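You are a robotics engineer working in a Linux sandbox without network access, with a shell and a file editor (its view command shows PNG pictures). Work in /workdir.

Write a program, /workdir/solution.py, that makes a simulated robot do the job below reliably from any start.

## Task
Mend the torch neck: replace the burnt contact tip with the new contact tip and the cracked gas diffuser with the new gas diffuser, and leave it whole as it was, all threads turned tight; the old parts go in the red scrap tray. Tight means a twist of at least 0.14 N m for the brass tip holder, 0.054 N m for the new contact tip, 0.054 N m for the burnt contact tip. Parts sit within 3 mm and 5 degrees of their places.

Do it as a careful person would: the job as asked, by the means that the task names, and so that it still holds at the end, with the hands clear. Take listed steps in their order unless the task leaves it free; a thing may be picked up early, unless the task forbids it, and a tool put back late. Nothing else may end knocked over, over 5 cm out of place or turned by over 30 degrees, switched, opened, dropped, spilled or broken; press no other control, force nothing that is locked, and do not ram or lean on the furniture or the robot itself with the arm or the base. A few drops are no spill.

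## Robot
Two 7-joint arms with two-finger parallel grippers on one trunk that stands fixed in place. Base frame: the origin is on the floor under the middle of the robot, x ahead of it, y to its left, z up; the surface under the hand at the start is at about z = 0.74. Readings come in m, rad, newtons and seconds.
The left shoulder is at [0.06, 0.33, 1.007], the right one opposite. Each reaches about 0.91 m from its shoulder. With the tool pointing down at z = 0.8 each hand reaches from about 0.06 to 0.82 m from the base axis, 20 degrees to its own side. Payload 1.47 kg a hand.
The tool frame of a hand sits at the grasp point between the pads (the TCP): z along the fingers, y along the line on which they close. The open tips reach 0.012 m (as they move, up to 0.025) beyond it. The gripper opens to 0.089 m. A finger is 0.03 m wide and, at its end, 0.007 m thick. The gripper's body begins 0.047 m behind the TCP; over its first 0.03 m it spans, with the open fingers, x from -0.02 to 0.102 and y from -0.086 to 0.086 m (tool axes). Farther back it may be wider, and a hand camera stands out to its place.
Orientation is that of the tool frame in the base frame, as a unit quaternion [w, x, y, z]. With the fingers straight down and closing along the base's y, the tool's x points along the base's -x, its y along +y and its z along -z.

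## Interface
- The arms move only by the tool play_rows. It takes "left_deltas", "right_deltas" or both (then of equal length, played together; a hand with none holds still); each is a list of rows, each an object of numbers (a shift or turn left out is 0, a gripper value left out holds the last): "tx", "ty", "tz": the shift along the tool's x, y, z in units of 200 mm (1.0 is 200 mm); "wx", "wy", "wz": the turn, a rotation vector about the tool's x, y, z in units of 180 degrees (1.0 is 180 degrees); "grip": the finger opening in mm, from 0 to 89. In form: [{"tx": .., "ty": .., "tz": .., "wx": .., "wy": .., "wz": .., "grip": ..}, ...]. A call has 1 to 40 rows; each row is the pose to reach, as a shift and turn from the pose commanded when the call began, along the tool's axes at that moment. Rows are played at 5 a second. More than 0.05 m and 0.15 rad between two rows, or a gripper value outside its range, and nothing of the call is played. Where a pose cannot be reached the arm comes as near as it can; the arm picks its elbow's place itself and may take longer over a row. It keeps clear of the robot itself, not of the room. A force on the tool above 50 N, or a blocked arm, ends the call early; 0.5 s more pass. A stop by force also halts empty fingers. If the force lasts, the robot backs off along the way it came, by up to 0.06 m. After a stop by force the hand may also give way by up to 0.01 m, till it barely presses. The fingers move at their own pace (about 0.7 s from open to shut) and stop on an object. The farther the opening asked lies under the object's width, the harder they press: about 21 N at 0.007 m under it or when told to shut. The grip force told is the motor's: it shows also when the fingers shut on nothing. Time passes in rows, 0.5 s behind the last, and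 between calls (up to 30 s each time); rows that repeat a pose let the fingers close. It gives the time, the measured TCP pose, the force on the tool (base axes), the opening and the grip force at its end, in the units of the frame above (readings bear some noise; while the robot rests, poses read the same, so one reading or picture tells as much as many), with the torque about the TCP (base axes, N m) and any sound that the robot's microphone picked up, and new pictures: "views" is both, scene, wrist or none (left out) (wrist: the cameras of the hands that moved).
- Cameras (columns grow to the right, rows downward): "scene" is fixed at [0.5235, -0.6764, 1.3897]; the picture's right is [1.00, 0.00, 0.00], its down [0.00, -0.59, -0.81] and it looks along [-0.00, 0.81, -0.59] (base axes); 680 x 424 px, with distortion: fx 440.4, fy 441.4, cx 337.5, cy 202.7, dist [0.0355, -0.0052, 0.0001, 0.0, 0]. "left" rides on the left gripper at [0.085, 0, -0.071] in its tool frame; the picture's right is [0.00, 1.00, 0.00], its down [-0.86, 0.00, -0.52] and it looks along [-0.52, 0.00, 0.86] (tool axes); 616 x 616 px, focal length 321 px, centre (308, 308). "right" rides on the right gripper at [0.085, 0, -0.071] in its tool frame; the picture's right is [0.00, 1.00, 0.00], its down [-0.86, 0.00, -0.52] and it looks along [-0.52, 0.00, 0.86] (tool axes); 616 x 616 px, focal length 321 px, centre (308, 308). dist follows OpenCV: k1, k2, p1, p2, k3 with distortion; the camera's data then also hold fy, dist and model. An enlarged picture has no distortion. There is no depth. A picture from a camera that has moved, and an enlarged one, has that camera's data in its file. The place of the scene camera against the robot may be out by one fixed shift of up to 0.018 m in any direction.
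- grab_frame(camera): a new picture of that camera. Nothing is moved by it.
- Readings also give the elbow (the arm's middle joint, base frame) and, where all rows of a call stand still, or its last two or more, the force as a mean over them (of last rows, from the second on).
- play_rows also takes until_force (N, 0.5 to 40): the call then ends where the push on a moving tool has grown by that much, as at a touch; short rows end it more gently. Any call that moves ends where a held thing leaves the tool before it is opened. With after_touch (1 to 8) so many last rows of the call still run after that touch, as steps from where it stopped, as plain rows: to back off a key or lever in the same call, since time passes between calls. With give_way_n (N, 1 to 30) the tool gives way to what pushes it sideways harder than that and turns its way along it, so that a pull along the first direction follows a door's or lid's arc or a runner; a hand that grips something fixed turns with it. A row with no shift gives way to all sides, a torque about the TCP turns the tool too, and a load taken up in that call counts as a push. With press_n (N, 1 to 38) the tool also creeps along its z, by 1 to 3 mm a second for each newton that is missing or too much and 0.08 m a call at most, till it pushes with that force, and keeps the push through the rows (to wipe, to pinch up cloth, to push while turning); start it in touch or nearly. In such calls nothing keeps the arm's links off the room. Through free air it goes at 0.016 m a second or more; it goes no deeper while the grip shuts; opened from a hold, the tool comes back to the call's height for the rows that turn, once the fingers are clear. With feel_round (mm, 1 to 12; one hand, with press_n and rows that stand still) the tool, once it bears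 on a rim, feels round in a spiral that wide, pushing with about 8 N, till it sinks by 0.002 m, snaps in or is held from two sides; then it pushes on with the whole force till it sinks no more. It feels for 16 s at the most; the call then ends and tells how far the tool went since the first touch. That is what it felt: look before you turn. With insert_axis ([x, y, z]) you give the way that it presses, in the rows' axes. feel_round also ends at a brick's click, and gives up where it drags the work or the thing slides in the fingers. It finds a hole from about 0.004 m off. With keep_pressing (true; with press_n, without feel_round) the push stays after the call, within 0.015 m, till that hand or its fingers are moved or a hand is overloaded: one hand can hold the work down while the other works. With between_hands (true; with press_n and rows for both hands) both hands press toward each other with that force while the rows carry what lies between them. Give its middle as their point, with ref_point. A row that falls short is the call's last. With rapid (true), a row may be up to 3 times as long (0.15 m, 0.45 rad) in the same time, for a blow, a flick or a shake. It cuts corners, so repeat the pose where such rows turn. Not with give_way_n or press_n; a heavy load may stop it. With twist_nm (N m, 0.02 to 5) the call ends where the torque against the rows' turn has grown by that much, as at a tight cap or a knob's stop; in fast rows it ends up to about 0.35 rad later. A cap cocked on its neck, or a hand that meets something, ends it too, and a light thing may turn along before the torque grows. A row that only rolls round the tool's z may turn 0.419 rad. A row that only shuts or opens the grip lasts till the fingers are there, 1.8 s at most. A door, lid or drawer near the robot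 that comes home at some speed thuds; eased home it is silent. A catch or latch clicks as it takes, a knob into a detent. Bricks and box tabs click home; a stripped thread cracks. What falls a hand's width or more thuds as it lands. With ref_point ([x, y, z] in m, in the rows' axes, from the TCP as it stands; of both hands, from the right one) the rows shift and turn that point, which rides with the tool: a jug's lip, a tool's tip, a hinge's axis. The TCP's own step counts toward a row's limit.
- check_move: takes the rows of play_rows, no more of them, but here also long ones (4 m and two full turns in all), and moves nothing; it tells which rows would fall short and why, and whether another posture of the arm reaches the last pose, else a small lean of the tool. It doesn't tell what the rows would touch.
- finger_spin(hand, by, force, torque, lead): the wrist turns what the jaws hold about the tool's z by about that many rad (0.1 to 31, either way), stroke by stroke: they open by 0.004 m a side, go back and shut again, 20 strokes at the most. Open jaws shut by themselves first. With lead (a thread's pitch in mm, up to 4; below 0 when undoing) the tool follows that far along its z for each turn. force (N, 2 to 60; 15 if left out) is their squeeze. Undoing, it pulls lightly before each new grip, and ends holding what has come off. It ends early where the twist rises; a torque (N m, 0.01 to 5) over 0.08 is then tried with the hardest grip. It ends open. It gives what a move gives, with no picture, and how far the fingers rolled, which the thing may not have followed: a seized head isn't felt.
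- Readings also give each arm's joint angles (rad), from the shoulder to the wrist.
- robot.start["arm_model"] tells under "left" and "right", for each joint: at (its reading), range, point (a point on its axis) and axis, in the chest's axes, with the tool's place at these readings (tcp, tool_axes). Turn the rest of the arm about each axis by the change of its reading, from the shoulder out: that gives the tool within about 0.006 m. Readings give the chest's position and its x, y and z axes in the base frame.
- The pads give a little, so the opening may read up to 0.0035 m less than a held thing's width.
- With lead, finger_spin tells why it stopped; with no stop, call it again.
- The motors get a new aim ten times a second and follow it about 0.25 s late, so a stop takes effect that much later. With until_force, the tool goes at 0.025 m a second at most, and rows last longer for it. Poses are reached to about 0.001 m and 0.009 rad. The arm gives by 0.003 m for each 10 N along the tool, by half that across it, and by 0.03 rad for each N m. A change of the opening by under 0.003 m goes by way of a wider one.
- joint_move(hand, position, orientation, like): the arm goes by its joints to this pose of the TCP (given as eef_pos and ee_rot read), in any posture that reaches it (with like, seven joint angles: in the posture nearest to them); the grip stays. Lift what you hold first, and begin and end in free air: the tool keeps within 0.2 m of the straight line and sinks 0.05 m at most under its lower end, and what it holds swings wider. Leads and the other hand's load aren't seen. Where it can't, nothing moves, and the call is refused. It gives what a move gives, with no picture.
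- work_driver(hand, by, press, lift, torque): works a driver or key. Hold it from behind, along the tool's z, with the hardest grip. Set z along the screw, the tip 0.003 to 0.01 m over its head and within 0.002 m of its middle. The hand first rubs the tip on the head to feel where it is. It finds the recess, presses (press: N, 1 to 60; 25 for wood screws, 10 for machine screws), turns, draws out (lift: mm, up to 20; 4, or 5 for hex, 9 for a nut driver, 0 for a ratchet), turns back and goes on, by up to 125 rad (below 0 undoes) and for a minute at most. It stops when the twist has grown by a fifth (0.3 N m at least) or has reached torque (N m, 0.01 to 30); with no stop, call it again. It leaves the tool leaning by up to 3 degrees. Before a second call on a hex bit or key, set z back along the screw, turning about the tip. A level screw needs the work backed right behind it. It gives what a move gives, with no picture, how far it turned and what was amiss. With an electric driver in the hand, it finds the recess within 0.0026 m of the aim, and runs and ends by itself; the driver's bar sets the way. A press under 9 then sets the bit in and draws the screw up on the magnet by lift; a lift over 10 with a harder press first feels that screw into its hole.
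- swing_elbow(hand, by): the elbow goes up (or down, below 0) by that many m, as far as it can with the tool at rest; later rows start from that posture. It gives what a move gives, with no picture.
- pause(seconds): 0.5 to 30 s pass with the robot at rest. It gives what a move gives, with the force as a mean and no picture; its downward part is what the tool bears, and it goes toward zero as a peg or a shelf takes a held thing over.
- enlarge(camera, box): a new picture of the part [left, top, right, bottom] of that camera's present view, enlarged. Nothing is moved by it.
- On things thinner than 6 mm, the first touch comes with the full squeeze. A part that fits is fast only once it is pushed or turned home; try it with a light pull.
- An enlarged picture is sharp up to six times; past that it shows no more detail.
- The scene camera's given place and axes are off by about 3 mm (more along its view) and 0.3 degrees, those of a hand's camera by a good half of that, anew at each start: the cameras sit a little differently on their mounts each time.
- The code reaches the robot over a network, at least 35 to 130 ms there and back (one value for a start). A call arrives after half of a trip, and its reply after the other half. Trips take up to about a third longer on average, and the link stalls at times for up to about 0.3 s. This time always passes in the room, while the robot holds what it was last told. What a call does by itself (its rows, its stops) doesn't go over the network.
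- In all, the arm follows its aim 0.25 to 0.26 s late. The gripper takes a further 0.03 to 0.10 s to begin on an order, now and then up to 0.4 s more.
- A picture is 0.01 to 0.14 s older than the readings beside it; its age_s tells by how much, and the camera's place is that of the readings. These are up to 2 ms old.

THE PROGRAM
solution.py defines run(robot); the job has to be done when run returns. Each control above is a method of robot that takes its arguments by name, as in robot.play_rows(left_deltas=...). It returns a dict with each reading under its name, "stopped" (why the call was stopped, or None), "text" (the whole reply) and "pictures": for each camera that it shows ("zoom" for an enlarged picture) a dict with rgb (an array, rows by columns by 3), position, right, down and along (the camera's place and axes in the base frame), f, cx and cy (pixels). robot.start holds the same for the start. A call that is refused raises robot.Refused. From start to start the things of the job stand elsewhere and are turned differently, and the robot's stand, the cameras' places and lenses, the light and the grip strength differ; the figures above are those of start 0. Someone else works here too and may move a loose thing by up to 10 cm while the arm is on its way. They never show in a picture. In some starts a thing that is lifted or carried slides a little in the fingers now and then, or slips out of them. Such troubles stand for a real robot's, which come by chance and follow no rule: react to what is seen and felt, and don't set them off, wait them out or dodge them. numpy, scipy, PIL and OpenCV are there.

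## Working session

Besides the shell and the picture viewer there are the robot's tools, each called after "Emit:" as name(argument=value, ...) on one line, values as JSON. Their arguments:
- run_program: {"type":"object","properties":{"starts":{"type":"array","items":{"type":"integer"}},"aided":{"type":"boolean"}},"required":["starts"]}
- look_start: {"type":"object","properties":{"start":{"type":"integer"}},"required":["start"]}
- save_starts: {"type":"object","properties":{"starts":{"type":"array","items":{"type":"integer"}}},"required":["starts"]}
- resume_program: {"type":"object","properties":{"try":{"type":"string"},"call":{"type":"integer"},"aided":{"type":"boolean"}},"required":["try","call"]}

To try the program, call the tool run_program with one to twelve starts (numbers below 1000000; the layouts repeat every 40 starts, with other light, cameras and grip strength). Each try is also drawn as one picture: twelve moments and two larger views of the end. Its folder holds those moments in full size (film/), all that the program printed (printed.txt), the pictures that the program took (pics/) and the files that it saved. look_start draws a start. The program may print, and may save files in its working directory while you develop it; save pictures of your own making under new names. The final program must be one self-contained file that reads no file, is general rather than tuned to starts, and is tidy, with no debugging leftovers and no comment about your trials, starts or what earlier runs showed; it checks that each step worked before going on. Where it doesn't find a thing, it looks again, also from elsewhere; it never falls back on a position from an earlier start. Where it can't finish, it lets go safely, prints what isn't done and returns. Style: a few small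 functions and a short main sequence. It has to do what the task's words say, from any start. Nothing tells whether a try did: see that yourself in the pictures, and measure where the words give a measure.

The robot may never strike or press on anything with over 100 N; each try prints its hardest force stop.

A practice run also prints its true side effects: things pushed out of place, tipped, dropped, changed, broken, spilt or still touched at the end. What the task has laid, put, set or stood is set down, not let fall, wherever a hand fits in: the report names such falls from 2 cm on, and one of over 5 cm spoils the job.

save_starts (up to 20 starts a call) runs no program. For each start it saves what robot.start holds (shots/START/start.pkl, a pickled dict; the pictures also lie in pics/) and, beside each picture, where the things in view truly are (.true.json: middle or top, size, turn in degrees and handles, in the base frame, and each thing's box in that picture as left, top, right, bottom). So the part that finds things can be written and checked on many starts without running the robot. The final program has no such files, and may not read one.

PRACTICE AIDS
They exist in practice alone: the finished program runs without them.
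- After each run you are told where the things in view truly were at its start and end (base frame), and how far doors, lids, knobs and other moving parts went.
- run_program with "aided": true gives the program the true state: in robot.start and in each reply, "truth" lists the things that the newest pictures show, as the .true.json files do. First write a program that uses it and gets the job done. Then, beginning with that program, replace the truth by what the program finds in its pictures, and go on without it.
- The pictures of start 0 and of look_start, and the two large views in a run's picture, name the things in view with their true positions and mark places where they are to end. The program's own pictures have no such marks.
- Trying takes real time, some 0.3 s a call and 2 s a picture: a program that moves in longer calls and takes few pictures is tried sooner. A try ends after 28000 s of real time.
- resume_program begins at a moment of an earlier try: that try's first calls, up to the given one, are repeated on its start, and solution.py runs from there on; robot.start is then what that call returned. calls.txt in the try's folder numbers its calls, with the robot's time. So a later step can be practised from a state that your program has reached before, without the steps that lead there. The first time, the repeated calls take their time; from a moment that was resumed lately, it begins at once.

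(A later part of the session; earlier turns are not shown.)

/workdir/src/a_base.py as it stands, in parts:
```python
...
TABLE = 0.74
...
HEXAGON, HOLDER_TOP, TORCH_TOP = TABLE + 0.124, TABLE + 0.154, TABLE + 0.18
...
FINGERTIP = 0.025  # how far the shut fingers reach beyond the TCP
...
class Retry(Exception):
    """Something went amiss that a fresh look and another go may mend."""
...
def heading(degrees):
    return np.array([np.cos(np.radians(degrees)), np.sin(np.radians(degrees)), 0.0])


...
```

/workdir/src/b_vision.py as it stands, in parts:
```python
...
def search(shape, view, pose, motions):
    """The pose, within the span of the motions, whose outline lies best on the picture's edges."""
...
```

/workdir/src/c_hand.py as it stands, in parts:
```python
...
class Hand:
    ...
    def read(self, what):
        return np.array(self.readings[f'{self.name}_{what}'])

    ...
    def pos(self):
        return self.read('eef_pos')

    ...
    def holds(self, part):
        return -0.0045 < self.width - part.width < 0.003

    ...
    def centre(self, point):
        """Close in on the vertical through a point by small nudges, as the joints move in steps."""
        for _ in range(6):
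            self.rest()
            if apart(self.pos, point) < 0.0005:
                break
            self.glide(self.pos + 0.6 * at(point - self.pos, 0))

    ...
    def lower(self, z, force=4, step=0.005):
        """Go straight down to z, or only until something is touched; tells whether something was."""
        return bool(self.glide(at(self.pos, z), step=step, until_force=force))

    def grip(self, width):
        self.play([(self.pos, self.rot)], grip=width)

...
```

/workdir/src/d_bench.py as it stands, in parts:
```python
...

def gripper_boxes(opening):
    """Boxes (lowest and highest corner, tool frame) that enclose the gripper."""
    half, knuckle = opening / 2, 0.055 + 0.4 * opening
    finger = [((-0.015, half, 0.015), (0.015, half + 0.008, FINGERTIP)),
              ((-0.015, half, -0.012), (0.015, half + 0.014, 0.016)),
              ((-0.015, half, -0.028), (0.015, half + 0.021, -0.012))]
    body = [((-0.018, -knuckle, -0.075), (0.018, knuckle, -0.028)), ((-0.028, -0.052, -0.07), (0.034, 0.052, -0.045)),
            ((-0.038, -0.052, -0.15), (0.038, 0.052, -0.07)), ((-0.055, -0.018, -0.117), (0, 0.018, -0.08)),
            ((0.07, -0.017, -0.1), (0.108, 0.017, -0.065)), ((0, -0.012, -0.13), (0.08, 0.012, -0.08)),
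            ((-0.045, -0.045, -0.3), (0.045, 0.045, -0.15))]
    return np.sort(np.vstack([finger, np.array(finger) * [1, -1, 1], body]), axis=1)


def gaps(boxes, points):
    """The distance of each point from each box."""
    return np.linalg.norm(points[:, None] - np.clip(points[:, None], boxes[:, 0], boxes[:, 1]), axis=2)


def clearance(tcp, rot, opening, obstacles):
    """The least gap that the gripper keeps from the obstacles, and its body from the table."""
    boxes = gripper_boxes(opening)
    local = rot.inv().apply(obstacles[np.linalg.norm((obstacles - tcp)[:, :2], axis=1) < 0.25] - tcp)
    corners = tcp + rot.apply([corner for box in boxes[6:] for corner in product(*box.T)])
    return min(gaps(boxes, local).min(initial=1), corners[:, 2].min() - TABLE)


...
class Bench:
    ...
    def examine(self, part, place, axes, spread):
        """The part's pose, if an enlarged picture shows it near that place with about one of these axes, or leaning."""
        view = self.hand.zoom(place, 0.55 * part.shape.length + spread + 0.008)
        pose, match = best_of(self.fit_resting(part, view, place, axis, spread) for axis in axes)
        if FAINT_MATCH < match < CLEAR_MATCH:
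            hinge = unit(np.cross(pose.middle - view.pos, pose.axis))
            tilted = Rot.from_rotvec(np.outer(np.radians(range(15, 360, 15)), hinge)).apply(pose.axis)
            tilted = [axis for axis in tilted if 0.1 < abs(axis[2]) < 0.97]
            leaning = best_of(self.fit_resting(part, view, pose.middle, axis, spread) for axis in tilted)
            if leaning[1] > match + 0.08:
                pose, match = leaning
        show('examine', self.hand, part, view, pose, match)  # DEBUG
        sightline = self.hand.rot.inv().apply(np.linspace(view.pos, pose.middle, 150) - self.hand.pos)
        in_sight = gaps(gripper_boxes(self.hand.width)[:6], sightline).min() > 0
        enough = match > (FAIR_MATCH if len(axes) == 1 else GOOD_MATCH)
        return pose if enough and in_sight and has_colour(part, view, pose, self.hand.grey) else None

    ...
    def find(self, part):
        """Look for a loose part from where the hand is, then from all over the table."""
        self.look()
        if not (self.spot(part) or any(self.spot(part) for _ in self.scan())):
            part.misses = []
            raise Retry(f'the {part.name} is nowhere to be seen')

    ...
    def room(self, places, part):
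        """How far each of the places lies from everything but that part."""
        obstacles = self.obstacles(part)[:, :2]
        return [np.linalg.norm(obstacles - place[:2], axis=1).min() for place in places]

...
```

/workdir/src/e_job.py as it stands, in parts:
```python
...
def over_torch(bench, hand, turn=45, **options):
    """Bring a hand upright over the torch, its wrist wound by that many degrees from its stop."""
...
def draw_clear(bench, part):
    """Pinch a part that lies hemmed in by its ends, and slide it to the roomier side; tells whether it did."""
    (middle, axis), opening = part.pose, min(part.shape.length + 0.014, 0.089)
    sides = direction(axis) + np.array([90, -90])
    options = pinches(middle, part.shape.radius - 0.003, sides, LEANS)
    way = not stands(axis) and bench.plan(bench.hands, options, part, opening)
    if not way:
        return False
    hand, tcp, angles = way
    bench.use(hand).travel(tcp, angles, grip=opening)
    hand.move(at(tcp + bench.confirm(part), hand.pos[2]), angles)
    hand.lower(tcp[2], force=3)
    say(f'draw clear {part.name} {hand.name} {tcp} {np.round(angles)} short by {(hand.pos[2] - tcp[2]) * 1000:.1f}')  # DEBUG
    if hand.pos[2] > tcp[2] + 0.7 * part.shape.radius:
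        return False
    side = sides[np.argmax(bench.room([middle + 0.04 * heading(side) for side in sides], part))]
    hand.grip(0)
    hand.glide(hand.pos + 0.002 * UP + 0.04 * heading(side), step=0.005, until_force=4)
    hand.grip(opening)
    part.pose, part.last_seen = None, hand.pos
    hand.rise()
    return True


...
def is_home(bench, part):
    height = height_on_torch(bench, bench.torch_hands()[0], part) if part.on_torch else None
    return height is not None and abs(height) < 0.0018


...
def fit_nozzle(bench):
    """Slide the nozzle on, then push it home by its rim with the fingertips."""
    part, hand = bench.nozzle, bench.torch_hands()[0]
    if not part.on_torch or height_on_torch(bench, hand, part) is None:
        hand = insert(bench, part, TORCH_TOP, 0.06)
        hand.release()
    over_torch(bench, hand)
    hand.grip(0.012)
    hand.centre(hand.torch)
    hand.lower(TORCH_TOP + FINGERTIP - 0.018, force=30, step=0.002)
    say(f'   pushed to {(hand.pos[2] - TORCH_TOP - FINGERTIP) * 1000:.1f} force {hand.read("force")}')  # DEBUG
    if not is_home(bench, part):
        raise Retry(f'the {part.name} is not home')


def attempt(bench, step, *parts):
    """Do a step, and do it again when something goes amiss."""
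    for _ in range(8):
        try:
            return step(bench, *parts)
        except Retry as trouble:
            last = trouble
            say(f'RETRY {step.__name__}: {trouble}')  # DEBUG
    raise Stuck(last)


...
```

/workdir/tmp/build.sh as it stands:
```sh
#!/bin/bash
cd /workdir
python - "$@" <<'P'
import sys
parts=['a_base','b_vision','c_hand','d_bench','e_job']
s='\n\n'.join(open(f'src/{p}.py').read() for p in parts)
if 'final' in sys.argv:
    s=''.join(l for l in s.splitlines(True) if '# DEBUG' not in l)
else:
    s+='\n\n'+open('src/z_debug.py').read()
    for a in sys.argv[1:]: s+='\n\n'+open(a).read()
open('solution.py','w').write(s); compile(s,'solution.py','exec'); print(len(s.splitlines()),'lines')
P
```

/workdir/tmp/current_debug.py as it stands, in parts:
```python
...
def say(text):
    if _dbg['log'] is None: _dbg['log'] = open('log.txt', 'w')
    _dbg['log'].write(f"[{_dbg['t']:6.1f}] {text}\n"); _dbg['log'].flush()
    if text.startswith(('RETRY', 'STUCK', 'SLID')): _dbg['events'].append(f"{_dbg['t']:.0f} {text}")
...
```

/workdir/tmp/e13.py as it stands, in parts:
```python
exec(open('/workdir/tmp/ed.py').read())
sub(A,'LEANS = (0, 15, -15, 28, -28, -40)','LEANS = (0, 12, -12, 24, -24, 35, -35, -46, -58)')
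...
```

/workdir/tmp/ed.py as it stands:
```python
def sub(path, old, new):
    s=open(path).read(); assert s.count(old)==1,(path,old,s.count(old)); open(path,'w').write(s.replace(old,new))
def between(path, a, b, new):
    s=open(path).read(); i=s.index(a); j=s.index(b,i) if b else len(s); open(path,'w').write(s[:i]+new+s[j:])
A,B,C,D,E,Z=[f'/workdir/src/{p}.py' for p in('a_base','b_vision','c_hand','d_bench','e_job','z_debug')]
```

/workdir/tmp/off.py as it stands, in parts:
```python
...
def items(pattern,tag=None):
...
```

Emit:
run_program(starts=[0,2,4,11,17,19,22,26,30,33], aided=true)

```text
start 0: the program ran to its end; ended at 308 s after 244 calls; force stops 0; side effects: none; picture: runs/033_start0/film.png
truly, at the start (base frame, m): new gas diffuser middle [0.503, 0.086, 0.749], turned 62.0 degrees; new contact tip middle [0.532, 0.311, 0.756], turned -14.0 degrees; copper nozzle middle [0.595, 0.0, 0.879], turned -90.0 degrees; burnt contact tip middle [0.595, 0.0, 0.904], turned -90.0 degrees; neck scrap tray top [0.532, -0.197, 0.744], turned -63.0 degrees
truly, at the end (base frame, m): new gas diffuser middle [0.503, 0.086, 0.749], turned 62.0 degrees; new contact tip middle [0.532, 0.311, 0.756], turned -14.0 degrees; copper nozzle middle [0.595, -0.001, 0.892], turned -121.0 degrees; neck scrap tray top [0.532, -0.197, 0.744], turned -63.0 degrees; red scrap tray middle [0.532, -0.197, 0.752], turned -63.0 degrees
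Stopped, as the nozzle is nowhere to be seen. Not done: taking the nozzle off, scrapping the cracked diffuser, tightening the holder, scrapping the burnt tip, checking the tray, fitting the new diffuser, fitting the new tip, putting the nozzle back.
t 307.9 100 e nozzle is nowhere to be seen | 133 e nozzle is nowhere to be seen | 166 e nozzle is nowhere to be seen | 201 e nozzle is nowhere to be seen | 234 e nozzle is nowhere to be seen | 268 e nozzle is nowhere to be seen | 305 e nozzle is nowhere to be seen | 305 e nozzle is nowhere to be seen

start 2: the program ran to its end; ended at 748 s after 406 calls; force stops 0; side effects: none; picture: runs/033_start2/film.png
truly, at the start (base frame, m): new gas diffuser middle [0.587, 0.014, 0.749], turned 79.0 degrees; new contact tip middle [0.554, -0.024, 0.756], turned -84.0 degrees; copper nozzle middle [0.545, -0.1, 0.879], turned -90.0 degrees; burnt contact tip middle [0.545, -0.1, 0.904], turned -90.0 degrees; neck scrap tray top [0.511, -0.304, 0.744], turned -55.0 degrees
truly, at the end (base frame, m): new contact tip middle [0.545, -0.1, 0.904], turned 176.0 degrees; copper nozzle middle [0.545, -0.1, 0.879], turned -91.0 degrees; burnt contact tip middle [0.497, -0.284, 0.76], turned -113.0 degrees; cracked gas diffuser middle [0.522, -0.321, 0.753], turned -127.0 degrees; neck scrap tray top [0.511, -0.304, 0.744], turned -55.0 degrees; red scrap tray middle [0.511, -0.304, 0.752], turned -55.0 degrees
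t 748.2

start 4: the program ran to its end; ended at 834 s after 459 calls; force stops 0; side effects: neck nozzle is still touched; picture: runs/033_start4/film.png
truly, at the start (base frame, m): new gas diffuser middle [0.496, 0.042, 0.749], turned 128.0 degrees; new contact tip middle [0.512, -0.158, 0.756], turned 90.0 degrees; copper nozzle middle [0.595, -0.1, 0.879], turned -90.0 degrees; burnt contact tip middle [0.595, -0.1, 0.904], turned -90.0 degrees; neck scrap tray top [0.595, -0.306, 0.744], turned -88.0 degrees
truly, at the end (base frame, m): brown insulator middle [0.595, -0.1, 0.86], turned -90.0 degrees; new gas diffuser middle [0.595, -0.1, 0.883], turned 101.0 degrees; brass tip holder middle [0.595, -0.1, 0.879], turned -105.0 degrees; new contact tip middle [0.595, -0.1, 0.904], turned 65.0 degrees; copper nozzle middle [0.069, -0.164, 0.059], turned 77.0 degrees; burnt contact tip middle [0.578, -0.266, 0.75], turned 3.0 degrees; cracked gas diffuser middle [0.609, -0.264, 0.753], turned -129.0 degrees; neck scrap tray top [0.595, -0.306, 0.744], turned -88.0 degrees; red scrap tray middle [0.595, -0.306, 0.752], turned -88.0 degrees
Stopped, as the nozzle is nowhere to be seen. Not done: putting the nozzle back.
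t 833.5 410  new contact tip did not go in | 615 e nozzle is nowhere to be seen | 648 e nozzle is nowhere to be seen | 685 e nozzle is nowhere to be seen | 723 e nozzle is nowhere to be seen | 759 e nozzle is nowhere to be seen | 795 e nozzle is nowhere to be seen | 831 e nozzle is nowhere to be seen | 831 e nozzle is nowhere to be seen

start 11: the program ran to its end; ended at 832 s after 461 calls; force stops 0; side effects: none; picture: runs/033_start11/film.png
truly, at the start (base frame, m): new gas diffuser middle [0.56, 0.143, 0.749], turned -101.0 degrees; new contact tip middle [0.461, -0.121, 0.756], turned -143.0 degrees; copper nozzle middle [0.545, -0.1, 0.879], turned -90.0 degrees; burnt contact tip middle [0.545, -0.1, 0.904], turned -90.0 degrees; neck scrap tray top [0.486, -0.286, 0.744], turned -125.0 degrees; red scrap tray middle [0.486, -0.286, 0.752], turned -125.0 degrees
truly, at the end (base frame, m): brown insulator middle [0.545, -0.1, 0.86], turned -90.0 degrees; new gas diffuser middle [0.545, -0.1, 0.883], turned -167.0 degrees; brass tip holder middle [0.545, -0.1, 0.879], turned -104.0 degrees; new contact tip middle [0.545, -0.1, 0.904], turned -85.0 degrees; copper nozzle middle [0.544, -0.1, 0.879], turned -73.0 degrees; burnt contact tip middle [0.501, -0.264, 0.75], turned -45.0 degrees; cracked gas diffuser middle [0.474, -0.304, 0.753], turned 169.0 degrees; neck scrap tray top [0.486, -0.286, 0.744], turned -125.0 degrees; red scrap tray middle [0.486, -0.286, 0.752], turned -125.0 degrees
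t 832.0

start 17: the program ran to its end; ended at 516 s after 297 calls; force stops 0; side effects: none; picture: runs/033_start17/film.png
truly, at the start (base frame, m): new gas diffuser middle [0.61, 0.112, 0.749], turned -110.0 degrees; new contact tip middle [0.593, -0.119, 0.746], turned 1.0 degrees; copper nozzle middle [0.545, -0.05, 0.879], turned -90.0 degrees; burnt contact tip middle [0.545, -0.05, 0.904], turned -90.0 degrees; neck scrap tray top [0.551, -0.246, 0.744], turned -106.0 degrees; red scrap tray middle [0.551, -0.246, 0.752], turned -106.0 degrees
truly, at the end (base frame, m): brown insulator middle [0.545, -0.05, 0.86], turned -90.0 degrees; new gas diffuser middle [0.61, 0.112, 0.749], turned -110.0 degrees; brass tip holder middle [0.545, -0.05, 0.879], turned -104.0 degrees; new contact tip middle [0.593, -0.119, 0.746], turned 1.0 degrees; copper nozzle middle [0.406, -0.01, 0.78], turned -92.0 degrees; burnt contact tip middle [0.405, -0.148, 0.746], turned 45.0 degrees; cracked gas diffuser middle [0.333, -0.202, 0.753], turned 146.0 degrees; neck scrap tray top [0.35, -0.187, 0.744], turned -135.0 degrees; red scrap tray middle [0.35, -0.187, 0.752], turned -135.0 degrees
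Stopped, as the tray is nowhere to be seen. Not done: scrapping the burnt tip, checking the tray, fitting the new diffuser, fitting the new tip, putting the nozzle back.
t 516.2 346 urnt contact tip lay hemmed in | 360 g beside the burnt contact tip | 412 the tray is nowhere to be seen | 433 the tray is nowhere to be seen | 453 the tray is nowhere to be seen | 474 the tray is nowhere to be seen | 494 the tray is nowhere to be seen | 494 the tray is nowhere to be seen

start 19: the program ran to its end; ended at 767 s after 417 calls; force stops 0; side effects: none; picture: runs/033_start19/film.png
truly, at the start (base frame, m): new gas diffuser middle [0.618, 0.125, 0.749], turned 51.0 degrees; new contact tip middle [0.697, 0.056, 0.756], turned -42.0 degrees; copper nozzle middle [0.595, -0.1, 0.879], turned -90.0 degrees; burnt contact tip middle [0.595, -0.1, 0.904], turned -90.0 degrees; neck scrap tray top [0.496, -0.204, 0.744], turned -109.0 degrees
truly, at the end (base frame, m): new contact tip middle [0.595, -0.1, 0.904], turned -52.0 degrees; copper nozzle middle [0.595, -0.1, 0.879], turned -98.0 degrees; burnt contact tip middle [0.507, -0.184, 0.75], turned -29.0 degrees; cracked gas diffuser middle [0.528, -0.17, 0.753], turned -124.0 degrees; neck scrap tray top [0.495, -0.204, 0.744], turned -109.0 degrees; red scrap tray middle [0.495, -0.204, 0.752], turned -109.0 degrees
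t 766.6

start 22: the program ran to its end; ended at 921 s after 547 calls; force stops 0; side effects: none; picture: runs/033_start22/film.png
truly, at the start (base frame, m): new gas diffuser middle [0.562, 0.266, 0.749], turned -6.0 degrees; new contact tip middle [0.544, 0.019, 0.756], turned 70.0 degrees; copper nozzle middle [0.645, 0.05, 0.879], turned -90.0 degrees; burnt contact tip middle [0.645, 0.05, 0.904], turned -90.0 degrees; neck scrap tray top [0.639, -0.108, 0.744], turned -113.0 degrees
truly, at the end (base frame, m): brown insulator middle [0.645, 0.05, 0.86], turned -90.0 degrees; new gas diffuser middle [0.645, 0.05, 0.883], turned -45.0 degrees; brass tip holder middle [0.645, 0.05, 0.879], turned -104.0 degrees; new contact tip middle [0.645, 0.05, 0.904], turned 57.0 degrees; copper nozzle middle [0.646, 0.05, 0.879], turned -178.0 degrees; burnt contact tip middle [0.65, -0.08, 0.75], turned -15.0 degrees; cracked gas diffuser middle [0.629, -0.115, 0.753], turned 163.0 degrees; neck scrap tray top [0.642, -0.107, 0.744], turned -113.0 degrees
t 920.7 328  tip is no longer where it was | 384 tact tip is nowhere to be seen

start 26: the program ran to its end; ended at 767 s after 409 calls; force stops 1, the hardest at 50 N; side effects: none; picture: runs/033_start26/film.png
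truly, at the start (base frame, m): new gas diffuser middle [0.498, 0.314, 0.749], turned 18.0 degrees; new contact tip middle [0.508, 0.25, 0.756], turned 77.0 degrees; copper nozzle middle [0.645, 0.05, 0.879], turned -90.0 degrees; burnt contact tip middle [0.645, 0.05, 0.904], turned -90.0 degrees; neck scrap tray top [0.546, -0.026, 0.744], turned -83.0 degrees
truly, at the end (base frame, m): new contact tip middle [0.645, 0.05, 0.904], turned 36.0 degrees; copper nozzle middle [0.646, 0.05, 0.879], turned -85.0 degrees; burnt contact tip middle [0.544, -0.004, 0.76], turned 102.0 degrees; cracked gas diffuser middle [0.549, -0.047, 0.753], turned -3.0 degrees; neck scrap tray top [0.546, -0.026, 0.744], turned -83.0 degrees
t 766.5 408 user is no longer where it was

start 30: the program ran to its end; ended at 1035 s after 621 calls; force stops 0; side effects: neck nozzle on the floor; picture: runs/033_start30/film.png
truly, at the start (base frame, m): new gas diffuser middle [0.696, 0.12, 0.749], turned 27.0 degrees; new contact tip middle [0.603, 0.098, 0.756], turned 39.0 degrees; copper nozzle middle [0.595, 0.0, 0.879], turned -90.0 degrees; burnt contact tip middle [0.595, 0.0, 0.904], turned -90.0 degrees; neck scrap tray top [0.498, -0.093, 0.744], turned -82.0 degrees
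truly, at the end (base frame, m): brown insulator middle [0.595, 0.0, 0.86], turned -90.0 degrees; new gas diffuser middle [0.595, 0.001, 0.883], turned -180.0 degrees; brass tip holder middle [0.595, 0.0, 0.879], turned -104.0 degrees; new contact tip middle [0.595, 0.0, 0.904], turned 156.0 degrees; copper nozzle middle [0.501, 0.471, 0.014], turned 96.0 degrees; burnt contact tip middle [0.494, -0.072, 0.76], turned -141.0 degrees; cracked gas diffuser middle [0.505, -0.111, 0.753], turned -154.0 degrees; neck scrap tray top [0.498, -0.095, 0.744], turned -82.0 degrees
Stopped, as the nozzle is nowhere to be seen. Not done: putting the nozzle back.
t 1034.9 465 user is no longer where it was | 514  contact tip cannot be grasped | 815 e nozzle is nowhere to be seen | 851 e nozzle is nowhere to be seen | 887 e nozzle is nowhere to be seen | 922 e nozzle is nowhere to be seen | 957 e nozzle is nowhere to be seen | 996 e nozzle is nowhere to be seen | 1032 e nozzle is nowhere to be seen | 1032 e nozzle is nowhere to be seen

start 33: the program ran to its end; ended at 925 s after 538 calls; force stops 0; side effects: none; picture: runs/033_start33/film.png
truly, at the start (base frame, m): new gas diffuser middle [0.599, -0.113, 0.749], turned -103.0 degrees; new contact tip middle [0.544, 0.234, 0.756], turned 30.0 degrees; copper nozzle middle [0.645, -0.05, 0.879], turned -90.0 degrees; burnt contact tip middle [0.645, -0.05, 0.904], turned -90.0 degrees; neck scrap tray top [0.644, -0.256, 0.744], turned -68.0 degrees
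truly, at the end (base frame, m): new contact tip middle [0.645, -0.05, 0.904], turned 36.0 degrees; copper nozzle middle [0.645, -0.05, 0.879], turned -60.0 degrees; burnt contact tip middle [0.639, -0.24, 0.75], turned 30.0 degrees; cracked gas diffuser middle [0.656, -0.276, 0.753], turned -122.0 degrees; neck scrap tray top [0.644, -0.256, 0.744], turned -68.0 degrees
t 924.8
```

```bash
cd /workdir; f(){ sed 's/ j\[[^]]*\]//; s/np.float64//g' | cut -c1-${1:-200}; }; echo "== 0"; grep -A16 -m1 "DROPPED" runs/033_start0/log.txt | f; echo "== 26"; grep -B7 -A5 "50 N\|too high\|above" runs/033_start26/log.txt | f 300 | head -30; grep "stopped in" runs/033_start26/log.txt | sed 's/.*!! //' | cut -c1-110 | sed 's/row [0-9]*//' | sort | uniq -c
```

```text
== 0
[  66.8] DROPPED nozzle near [ 0.4127 -0.0006  1.0053]
[  68.3]       .51 l play_r 3 {'grip': 0} p[ 0.4134 -0.0006  1.0054] a[14.8 -0. ] w0.0/17.3 F[-0.7  0.   0.6] Tz-0.01 
[  69.4]       .52 l pause 0  p[ 0.4134 -0.0006  1.0054] a[14.8 -0. ] w0.0/16.9 F[-0.1  0.6  0.8] Tz0.0 
[  69.4] RETRY remove_nozzle: the nozzle slipped out of the fingers
[  69.4]    tray [ 530. -197.] [ 89. 119.] 27 leaflet 1.00
[  71.1]       .54 l play_r 5  p[0.4898 0.0599 1.1512] a[0.  0.2] w0.0/17.4 F[ 0.7  0.3 -0.6] Tz0.0 
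[  72.2]       .55 l pause 0  p[0.4895 0.06   1.1509] a[0.1 0.2] w0.0/17.0 F[ 0.5 -1.4  0. ] Tz-0.01 
[  72.2]    tray [ 531. -197.] [ 89. 119.] 27 leaflet 1.00
[  73.9]       .57 l play_r 5  p[0.5013 0.2395 1.1301] a[14.7 -0.2] w0.0/17.0 F[ 0.4  0.  -0.7] Tz-0.01 
[  75.0]       .58 l pause 0  p[0.5012 0.2392 1.1292] a[14.7 -0.2] w0.0/16.6 F[ 0.5  0.2 -0.5] Tz0.0 
[  77.1]       .60 l play_r 6  p[0.3396 0.1006 1.1519] a[ 0.3 -0.1] w0.0/17.0 F[0.6 0.  0.6] Tz-0.02 
[  78.1]       .61 l pause 0  p[0.3397 0.1006 1.1519] a[ 0.3 -0.1] w0.0/16.5 F[0.5 0.5 0.3] Tz0.01 
[  78.1]    tray [ 529. -196.] [ 88. 119.] 27 leaflet 1.00
[  81.5]       .63 l play_r 12  p[0.5606 0.1401 1.0676] a[89.7 -0. ] w0.0/16.9 F[0.4 0.1 0. ] Tz0.0 
[  82.5]       .64 l pause 0  p[0.5603 0.1398 1.0682] a[89.7 -0. ] w0.0/17.0 F[-0.4  0.3 -0.6] Tz0.0 
[  85.2]       .66 l play_r 9  p[0.3598 0.4302 1.0793] a[60.4 -0.2] w0.0/17.0 F[-0.2  0.9 -0.2] Tz0.03 
[  88.0]       .67 r play_r 10  p[ 0.4911 -0.0608  1.1497] a[-0.2 -0.2] w50.1/0.1 F[-0.2 -0.1 -0.6] Tz0.02 
== 26
[ 746.9]    height nozzle 13.1 True
[ 748.5]       .397 l play_r 1 {'grip': 12.0} p[0.6445 0.0502 0.9639] a[19.3  0.2] w11.6/0.1 F[ 0.   0.  -0.2] Tz0.02 
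[ 749.7]       .398 l pause 0  p[0.6445 0.0502 0.9639] a[19.3  0.2] w11.6/0.0 F[ 0.4  0.3 -0.4] Tz0.02 
[ 750.5]       .399 l play_r 1  p[0.6453 0.0524 0.9648] a[19.3  0.2] w11.6/0.1 F[-0.5  0.5  0.3] Tz-0.01 
[ 751.6]       .400 l pause 0  p[0.6452 0.0523 0.9646] a[19.3  0.2] w11.6/0.0 F[-1.   0.1 -0.8] Tz-0.02 
[ 752.5]       .401 l play_r 1  p[0.6448 0.0514 0.9649] a[19.3  0.2] w11.6/0.1 F[-0.7 -0.3  0.8] Tz0.01 
[ 753.6]       .402 l pause 0  p[0.6448 0.0514 0.9648] a[19.3  0.2] w11.6/0.0 F[-0.4  0.3 -0.6] Tz-0.02 
[ 758.2]       .403 l play_r 19 {'until_force': 30} p[0.6463 0.0512 0.9446] a[19.3  0.4] w11.8/0.6 F[-0.9  0.6  0.9] Tz0.01 !! ['heard: snap', 'stops so far: 1, the hardest at 50 N', 'stopped in row 19 (left hand): the force on the tool passed its limit at 50 N (the readings are from after the stop)
[ 758.2]    pushed to -0.4 force [-0.9  0.6  0.9]
[ 759.2]       .404 l play_r 2  p[0.6457 0.0498 0.964 ] a[19.2  0.5] w11.8/0.0 F[ 0.1  0.5 -0.2] Tz-0.01 !! ['stops so far: 1, the hardest at 50 N']
[ 760.6]       .405 l play_r 1 {'grip': 50.0} p[0.6459 0.052  0.9655] a[19.8  0.1] w49.5/0.0 F[ 0.1 -0.7  0.4] Tz-0.03 !! ['stops so far: 1, the hardest at 50 N']
[ 761.7]       .406 l pause 0  p[0.6459 0.052  0.9655] a[19.8  0.2] w49.5/0.0 F[-0.5 -0.8  0.1] Tz0.0 
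[ 761.7]    see#407 on torch nozzle l s=0.77 [0.6465 0.051  0.8798] ax [ 0.03 -0.02  1.  ] TRUE [0.646, 0.05, 0.879] tilt 2
[ 761.7]    colour nozzle 0.81 0.53 0.40
[ 761.7]    height nozzle 0.7 True
[ 763.1]       .408 l play_r 2  p[0.6456 0.0525 1.    ] a[19.8  0.1] w49.5/0.2 F[ 0.8 -0.3  0.3] Tz0.01 !! ['stops so far: 1, the hardest at 50 N']
[ 766.5]       .409 l play_r 13  p[0.3611 0.4308 1.0801] a[59.6  0. ] w49.5/0.0 F[-0.3 -0.4 -0.2] Tz-0.02 !! ['stops so far: 1, the hardest at 50 N']
      2 ["stopped in  (left hand): the force on the tool changed by as much as was asked; the commanded pose now
      2 ["stopped in  (left hand): the force on the tool changed by as much as was asked; the commanded pose now 
      1 ["stopped in  (right hand): the force on the tool changed by as much as was asked; the commanded pose no
      1 ['heard: snap', 'stops so far: 1, the hardest at 50 N', 'stopped in  (left hand): the force on the tool 
      1 ['stopped in  (left hand): the held thing left the tool; the commanded pose is now the measured one']
```

```bash
cd /workdir; f(){ sed 's/ j\[[^]]*\]//; s/np.float64//g' | cut -c1-${1:-200}; }; awk '/DROPPED burnt/{f=1} f' runs/033_start17/log.txt | grep -v "pause\|colour" | head -56 | f 210
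```

```text
[ 312.7] DROPPED burnt contact tip near [ 0.5573 -0.2262  1.0014]
[ 314.1]       .136 r play_r 3 {'grip': 0} p[ 0.5573 -0.2262  1.0015] a[-90.    0.2] w0.2/18.0 F[ 0.7 -0.9 -0.2] Tz-0.01 
[ 315.4] RETRY scrap: the burnt contact tip slipped out of the fingers
[ 315.4]    tray [ 552. -250.] [118.  89.] 74 leaflet 1.00
[ 315.4]    see#139 examine burnt contact tip r s=0.22 [ 0.638  -0.2474  0.7461] ax [-0.05  1.    0.  ] TRUE [0.583, -0.177, 0.746] tilt 90
[ 315.4]    see#140 examine burnt contact tip r s=0.21 [ 0.6647 -0.2479  0.7461] ax [-0.  1.  0.] TRUE [0.583, -0.177, 0.746] tilt 90
[ 315.4]    see#141 examine burnt contact tip r s=0.16 [ 0.1804 -0.3959  0.746 ] ax [-0.01  1.    0.  ] TRUE [0.583, -0.177, 0.746] tilt 90
[ 320.9]       .142 r play_r 13  p[ 0.491  -0.0613  1.1506] a[ 0.2 -0.2] w0.2/17.8 F[-0.2  0.3 -0.6] Tz0.01 
[ 322.0]    tray [ 552. -249.] [118.  88.] 74 leaflet 1.00
[ 322.0]    see#145 examine burnt contact tip r s=0.60 [ 0.5839 -0.1772  0.746 ] ax [-0.97  0.26  0.  ] TRUE [0.583, -0.177, 0.746] tilt 90
[ 322.0]    tray [ 552. -249.] [119.  88.] 74 leaflet 1.00
[ 326.7]       .147 r play_r 15 {'grip': (47.1)} p[ 0.586  -0.1665  0.9981] a[-105.    -0.1] w47.0/0.0 F[-0.3 -0.3  1.2] Tz0.02 
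[ 327.8]    see#149 examine burnt contact tip r s=0.64 [ 0.5831 -0.1776  0.746 ] ax [-0.97  0.26  0.  ] TRUE [0.583, -0.177, 0.746] tilt 90
[ 333.1]       .150 r play_r 22 {'until_force': 3} p[ 0.5859 -0.1661  0.8887] a[-104.8   -0.1] w47.0/0.0 F[0.2 0.  1.2] Tz0.0 
[ 338.1]       .151 r play_r 22 {'until_force': 3} p[ 0.5858 -0.1673  0.7829] a[-104.8   -0.1] w47.0/0.1 F[ 0.3  0.1 -0.2] Tz0.0 
[ 339.3]       .152 r play_r 3 {'until_force': 3} p[ 0.5864 -0.1659  0.7674] a[-105.    -0.1] w47.0/0.0 F[-0.6  0.3 -0.2] Tz-0.02 
[ 339.3] draw clear burnt contact tip right [ 0.5865 -0.1676  0.768 ] [-105.    0.] short by -0.6
[ 340.3]       .153 r play_r 1 {'grip': 0} p[ 0.5856 -0.1661  0.7671] a[-104.8   -0.1] w32.8/21.7 F[-0.5  0.2  0.1] Tz-0.02 
[ 342.7]       .154 r play_r 9 {'until_force': 4} p[ 0.5765 -0.2047  0.7689] a[-105.    -0.1] w32.8/21.8 F[-0.6  0.2 -0.3] Tz-0.03 
[ 343.8]       .155 r play_r 1 {'grip': (47.1)} p[ 0.5765 -0.2047  0.769 ] a[-105.    -0.1] w47.2/0.1 F[-0.2  0.3 -0.5] Tz0.03 
[ 346.4]       .156 r play_r 10  p[ 0.5749 -0.2055  1.0012] a[-105.    -0.1] w47.2/0.0 F[ 0.5 -1.  -0.2] Tz0.0 
[ 346.4] RETRY scrap: the burnt contact tip lay hemmed in
[ 347.5]    tray [ 544. -275.] [121.  89.] 73 leaflet 1.00
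[ 347.5]    see#159 examine burnt contact tip r s=0.64 [ 0.5736 -0.2159  0.746 ] ax [-0.96  0.27  0.  ] TRUE [0.574, -0.215, 0.746] tilt 90
[ 347.5]    tray [ 544. -275.] [120.  89.] 73 leaflet 1.00
[ 351.5]       .161 r play_r 12 {'grip': (26.1)} p[ 0.5714 -0.2149  0.9995] a[-15.4   0.1] w26.0/0.1 F[ 0.3  0.4 -1.6] Tz-0.04 
[ 352.6]    tray [ 544. -275.] [121.  88.] 73 leaflet 1.00
[ 352.6]    see#164 examine burnt contact tip r s=0.61 [ 0.5738 -0.2153  0.746 ] ax [-0.97  0.26  0.  ] TRUE [0.574, -0.215, 0.746] tilt 90
[ 352.6] pick burnt contact tip right [ 0.5704 -0.2145  0.7665] [-15.   0.]
[ 355.5]       .165 r play_r 9  p[ 0.5697 -0.2152  0.7911] a[-15.1   0.3] w26.0/0.1 F[ 0.3 -0.5  0.7] Tz0.01 
[ 356.7]    see#167 examine burnt contact tip r s=0.65 [ 0.5741 -0.2151  0.7458] ax [-0.96  0.26  0.  ] TRUE [0.574, -0.215, 0.746] tilt 90
[ 357.8]       .168 r play_r 1  p[ 0.5712 -0.2142  0.7844] a[-14.6  -0.2] w26.0/0.1 F[0.2 0.6 0.3] Tz0.02 
[ 359.5]       .169 r play_r 3 {'until_force': 3} p[ 0.5708 -0.2142  0.769 ] a[-14.6  -0.2] w26.0/0.3 F[ 0.3 -0.6  0.2] Tz-0.01 !! ["stopped in row 3 (right hand): the force on the tool changed by as much as wa
[ 359.5] RETRY scrap: the fingers met something beside the burnt contact tip
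[ 360.7]    tray [ 522. -253.] [86. 33.] 76 leaflet 1.00
[ 360.7]    see#172 examine burnt contact tip r s=0.68 [ 0.5743 -0.2153  0.7459] ax [-0.96  0.26  0.  ] TRUE [0.574, -0.215, 0.746] tilt 90
[ 360.7]    tray [ 522. -252.] [86. 34.] 75 leaflet 1.00
[ 364.1]       .174 r play_r 10  p[ 0.57   -0.2135  0.9995] a[-14.6  -0.2] w26.0/0.0 F[-0.4  0.1 -1. ] Tz0.02 
[ 366.1]       .175 r play_r 6  p[ 0.4913 -0.0583  1.1495] a[-0.1  0.2] w26.0/0.0 F[-0.4  0.4  0.6] Tz-0.04 
[ 367.2]    tray [ 544. -275.] [120.  88.] 73 leaflet 1.00
[ 369.3]       .178 r play_r 6 {'grip': (26.1)} p[ 0.5683 -0.2134  1.0007] a[-15.1  -0.2] w26.0/0.0 F[-0.6  1.3 -0.3] Tz0.01 
[ 370.1]       .179 r play_r 1 {'grip': (26.1)} p[ 0.572  -0.2149  1.0001] a[-15.1  -0.1] w26.0/0.1 F[ 0.5  0.5 -0.1] Tz-0.03 
[ 371.2]    tray [ 544. -274.] [121.  88.] 73 leaflet 1.00
[ 371.2]    see#182 examine burnt contact tip r s=0.62 [ 0.5739 -0.2153  0.746 ] ax [-0.97  0.26  0.  ] TRUE [0.574, -0.215, 0.746] tilt 90
[ 371.2] pick burnt contact tip right [ 0.5706 -0.2144  0.7665] [-15.   0.]
[ 374.2]       .183 r play_r 9  p[ 0.5737 -0.2155  0.792 ] a[-15.6   0. ] w26.0/0.0 F[ 0.1 -0.2  0.6] Tz-0.01 
[ 375.0]       .184 r play_r 1  p[ 0.57   -0.2143  0.7918] a[-14.5   0. ] w26.0/0.1 F[0.3 0.1 1. ] Tz-0.01 
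[ 376.1]    see#186 examine burnt contact tip r s=0.66 [ 0.5744 -0.2151  0.7458] ax [-0.97  0.26  0.  ] TRUE [0.574, -0.215, 0.746] tilt 90
[ 377.3]       .187 r play_r 1  p[ 0.5704 -0.2141  0.7832] a[-15.1   0.1] w26.0/0.1 F[-0.5 -1.   0.1] Tz0.02 
[ 378.6]       .188 r play_r 3 {'until_force': 3} p[ 0.5707 -0.2138  0.7691] a[-14.9   0.1] w26.0/0.0 F[0.3 0.5 0.7] Tz0.01 
[ 379.4]       .189 r play_r 1  p[ 0.5709 -0.2136  0.7691] a[-15.1   0.1] w26.4/0.1 F[-0.3 -0.5  3.3] Tz-0.04 
[ 385.0]       .190 r play_r 1 {'grip': 0} p[ 0.572  -0.2136  0.7692] a[-15.1   0.2] w14.0/21.4 F[ 0.9 -0.7  4.3] Tz-0.04 
[ 386.4]       .191 r play_r 4  p[ 0.5714 -0.2145  0.7968] a[-15.1   0.1] w14.0/22.6 F[ 0.2 -0.6 -2.1] Tz-0.02 
[ 388.8]       .192 r play_r 9  p[ 0.5709 -0.214   0.9999] a[-14.9   0. ] w14.0/21.9 F[-0.4  0.6 -0.9] Tz0.0 
[ 389.9]    see#194 inspect burnt contact tip r s=0.68 same=True tool [-2.9  1.6 23.6] ax [ 0.999 -0.002 -0.033] exp [-2.6 -0.  23.4] TRUE [-2.   1.6 23.6] tilt 89
[ 393.4]       .195 r play_r 13  p[ 0.5416 -0.2393  0.9989] a[-105.     0.2] w14.0/21.7 F[-0.5 -0.8 -1.4] Tz0.03 
```

```bash
cd /workdir; python - <<'P'
exec(open('/workdir/tmp/ed.py').read())
between(D,"def gripper_boxes(opening):","def gaps(",'''def finger_boxes(opening, shut):
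    """Boxes (lowest and highest corner, tool frame) that enclose the fingers as they shut from one width to another."""
    inner, half = shut / 2, opening / 2
    finger = np.array([((-0.015, inner, 0.015), (0.015, half + 0.008, FINGERTIP)),
                       ((-0.015, inner, -0.012), (0.015, half + 0.014, 0.016)),
                       ((-0.015, inner, -0.028), (0.015, half + 0.021, -0.012))])
    return np.sort(np.vstack([finger, finger * [1, -1, 1]]), axis=1)


def body_boxes(opening):
    """Boxes that enclose the gripper's knuckles, body and camera, and the wrist."""
    knuckle = 0.055 + 0.4 * opening
    return np.array([((-0.018, -knuckle, -0.075), (0.018, knuckle, -0.028)),
                     ((-0.028, -0.052, -0.07), (0.034, 0.052, -0.045)), ((-0.038, -0.052, -0.15), (0.038, 0.052, -0.07)),
                     ((-0.055, -0.018, -0.117), (0, 0.018, -0.08)), ((0.07, -0.017, -0.1), (0.108, 0.017, -0.065)),
                     ((0, -0.012, -0.13), (0.08, 0.012, -0.08)), ((-0.045, -0.045, -0.3), (0.045, 0.045, -0.15))])


''')
sub(D,'''    boxes = gripper_boxes(opening)
    local =''','''    body = body_boxes(opening)
    local =''')
sub(D,"for box in boxes[6:] for","for box in body for")
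sub(D,"    return min(gaps(boxes, local).min(initial=1), corners[:, 2].min() - TABLE)","    return min(gaps(np.vstack([finger_boxes(opening, 0), body]), local).min(initial=1), corners[:, 2].min() - TABLE)")
sub(D,"gaps(gripper_boxes(self.hand.width)[:6], sightline)","gaps(finger_boxes(self.hand.width, self.hand.width), sightline)")
sub(D,'''        """Look for a loose part from where the hand is, then from all over the table."""''','''        """Look for a loose part from where the hand is, then from all over; failing that, suspect it on the torch."""''')
sub(D,"""            part.misses = []
            raise Retry(f'the {part.name} is nowhere""","""            part.misses, part.on_torch = [], True
            raise Retry(f'the {part.name} is nowhere""")
sub(C,"-0.0045 < self.width - part.width < 0.003","-0.0045 < self.width - part.width < 0.0015")
sub(E,"""    side = sides[np.argmax(bench.room([middle + 0.04 * heading(side) for side in sides], part))]
""","""    side = max(sides, key=lambda side: min(bench.room(np.linspace(middle, middle + 0.04 * heading(side), 5)[1:], part)))
""")
between(E,"    over_torch(bench, hand)\n    hand.grip(0.012)","def attempt(",'''    for depth in 0.012, 0.013, 0.015:
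        over_torch(bench, hand)
        hand.grip(0.012)
        hand.centre(hand.torch)
        hand.lower(TORCH_TOP + FINGERTIP - depth, force=30, step=0.002)
        say(f'   pushed to {(hand.pos[2] - TORCH_TOP - FINGERTIP) * 1000:.1f} force {hand.read("force")}')  # DEBUG
        if is_home(bench, part):
            return
    raise Retry(f'the {part.name} is not home')


''')
P
sed -n '/def fit_nozzle/,/def attempt/p' src/e_job.py
python - <<'P'
import re,glob,collections,numpy as np
W=collections.defaultdict(list)
for f in glob.glob('/workdir/runs/0[23]*/log.txt'):
    prev=None
    for l in open(f):
        m=re.search(r' w([\d.]+)/([\d.]+) ',l)
        if m: prev=float(m[1])
        m=re.search(r'see#\d+ inspect (.*) [lr] s=',l)
        if m: W[m[1]].append(prev)
for k,v in W.items(): print(k,len(v),np.percentile(v,[0,1,50,99,100]))
P
for r in 020 022 030 031 032; do grep -h "RETRY.*slipped" runs/${r}_*/log.txt | cut -c1-90; done
```

```text
def fit_nozzle(bench):
    """Slide the nozzle on, then push it home by its rim with the fingertips."""
    part, hand = bench.nozzle, bench.torch_hands()[0]
    if not part.on_torch or height_on_torch(bench, hand, part) is None:
        hand = insert(bench, part, TORCH_TOP, 0.06)
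        hand.release()
    for depth in 0.012, 0.013, 0.015:
        over_torch(bench, hand)
        hand.grip(0.012)
        hand.centre(hand.torch)
        hand.lower(TORCH_TOP + FINGERTIP - depth, force=30, step=0.002)
        say(f'   pushed to {(hand.pos[2] - TORCH_TOP - FINGERTIP) * 1000:.1f} force {hand.read("force")}')  # DEBUG
        if is_home(bench, part):
            return
    raise Retry(f'the {part.name} is not home')


def attempt(bench, step, *parts):
nozzle 425 [26.1 26.2 26.7 27.1 27.1]
cracked gas diffuser 176 [19.2 19.2 19.9 20.2 20.2]
burnt contact tip 238 [11.3   11.337 11.9   14.    14.   ]
new gas diffuser 285 [18.9   18.9   19.6   20.216 20.3  ]
new contact tip 402 [11.3 11.4 11.9 12.3 12.4]
[ 543.2] RETRY fit_nozzle: the nozzle slipped out of the fingers
[  71.5] RETRY remove_nozzle: the nozzle slipped out of the fingers
[ 401.7] RETRY fit_tip: the new contact tip slipped out of the fingers
[ 822.5] RETRY fit_nozzle: the nozzle slipped out of the fingers
[ 903.6] RETRY fit_nozzle: the nozzle slipped out of the fingers
[ 384.4] RETRY fit_tip: the new contact tip slipped out of the fingers
[ 397.8] RETRY fit_tip: the new contact tip slipped out of the fingers
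```

```bash
cd /workdir; tmp/build.sh final; awk 'length>120{print FILENAME":"FNR": "length": "$0}' solution.py; tmp/build.sh tmp/x5.py
```

```text
1250 lines
solution.py:578: 121:                      ((-0.028, -0.052, -0.07), (0.034, 0.052, -0.045)), ((-0.038, -0.052, -0.15), (0.038, 0.052, -0.07)),
1348 lines
```

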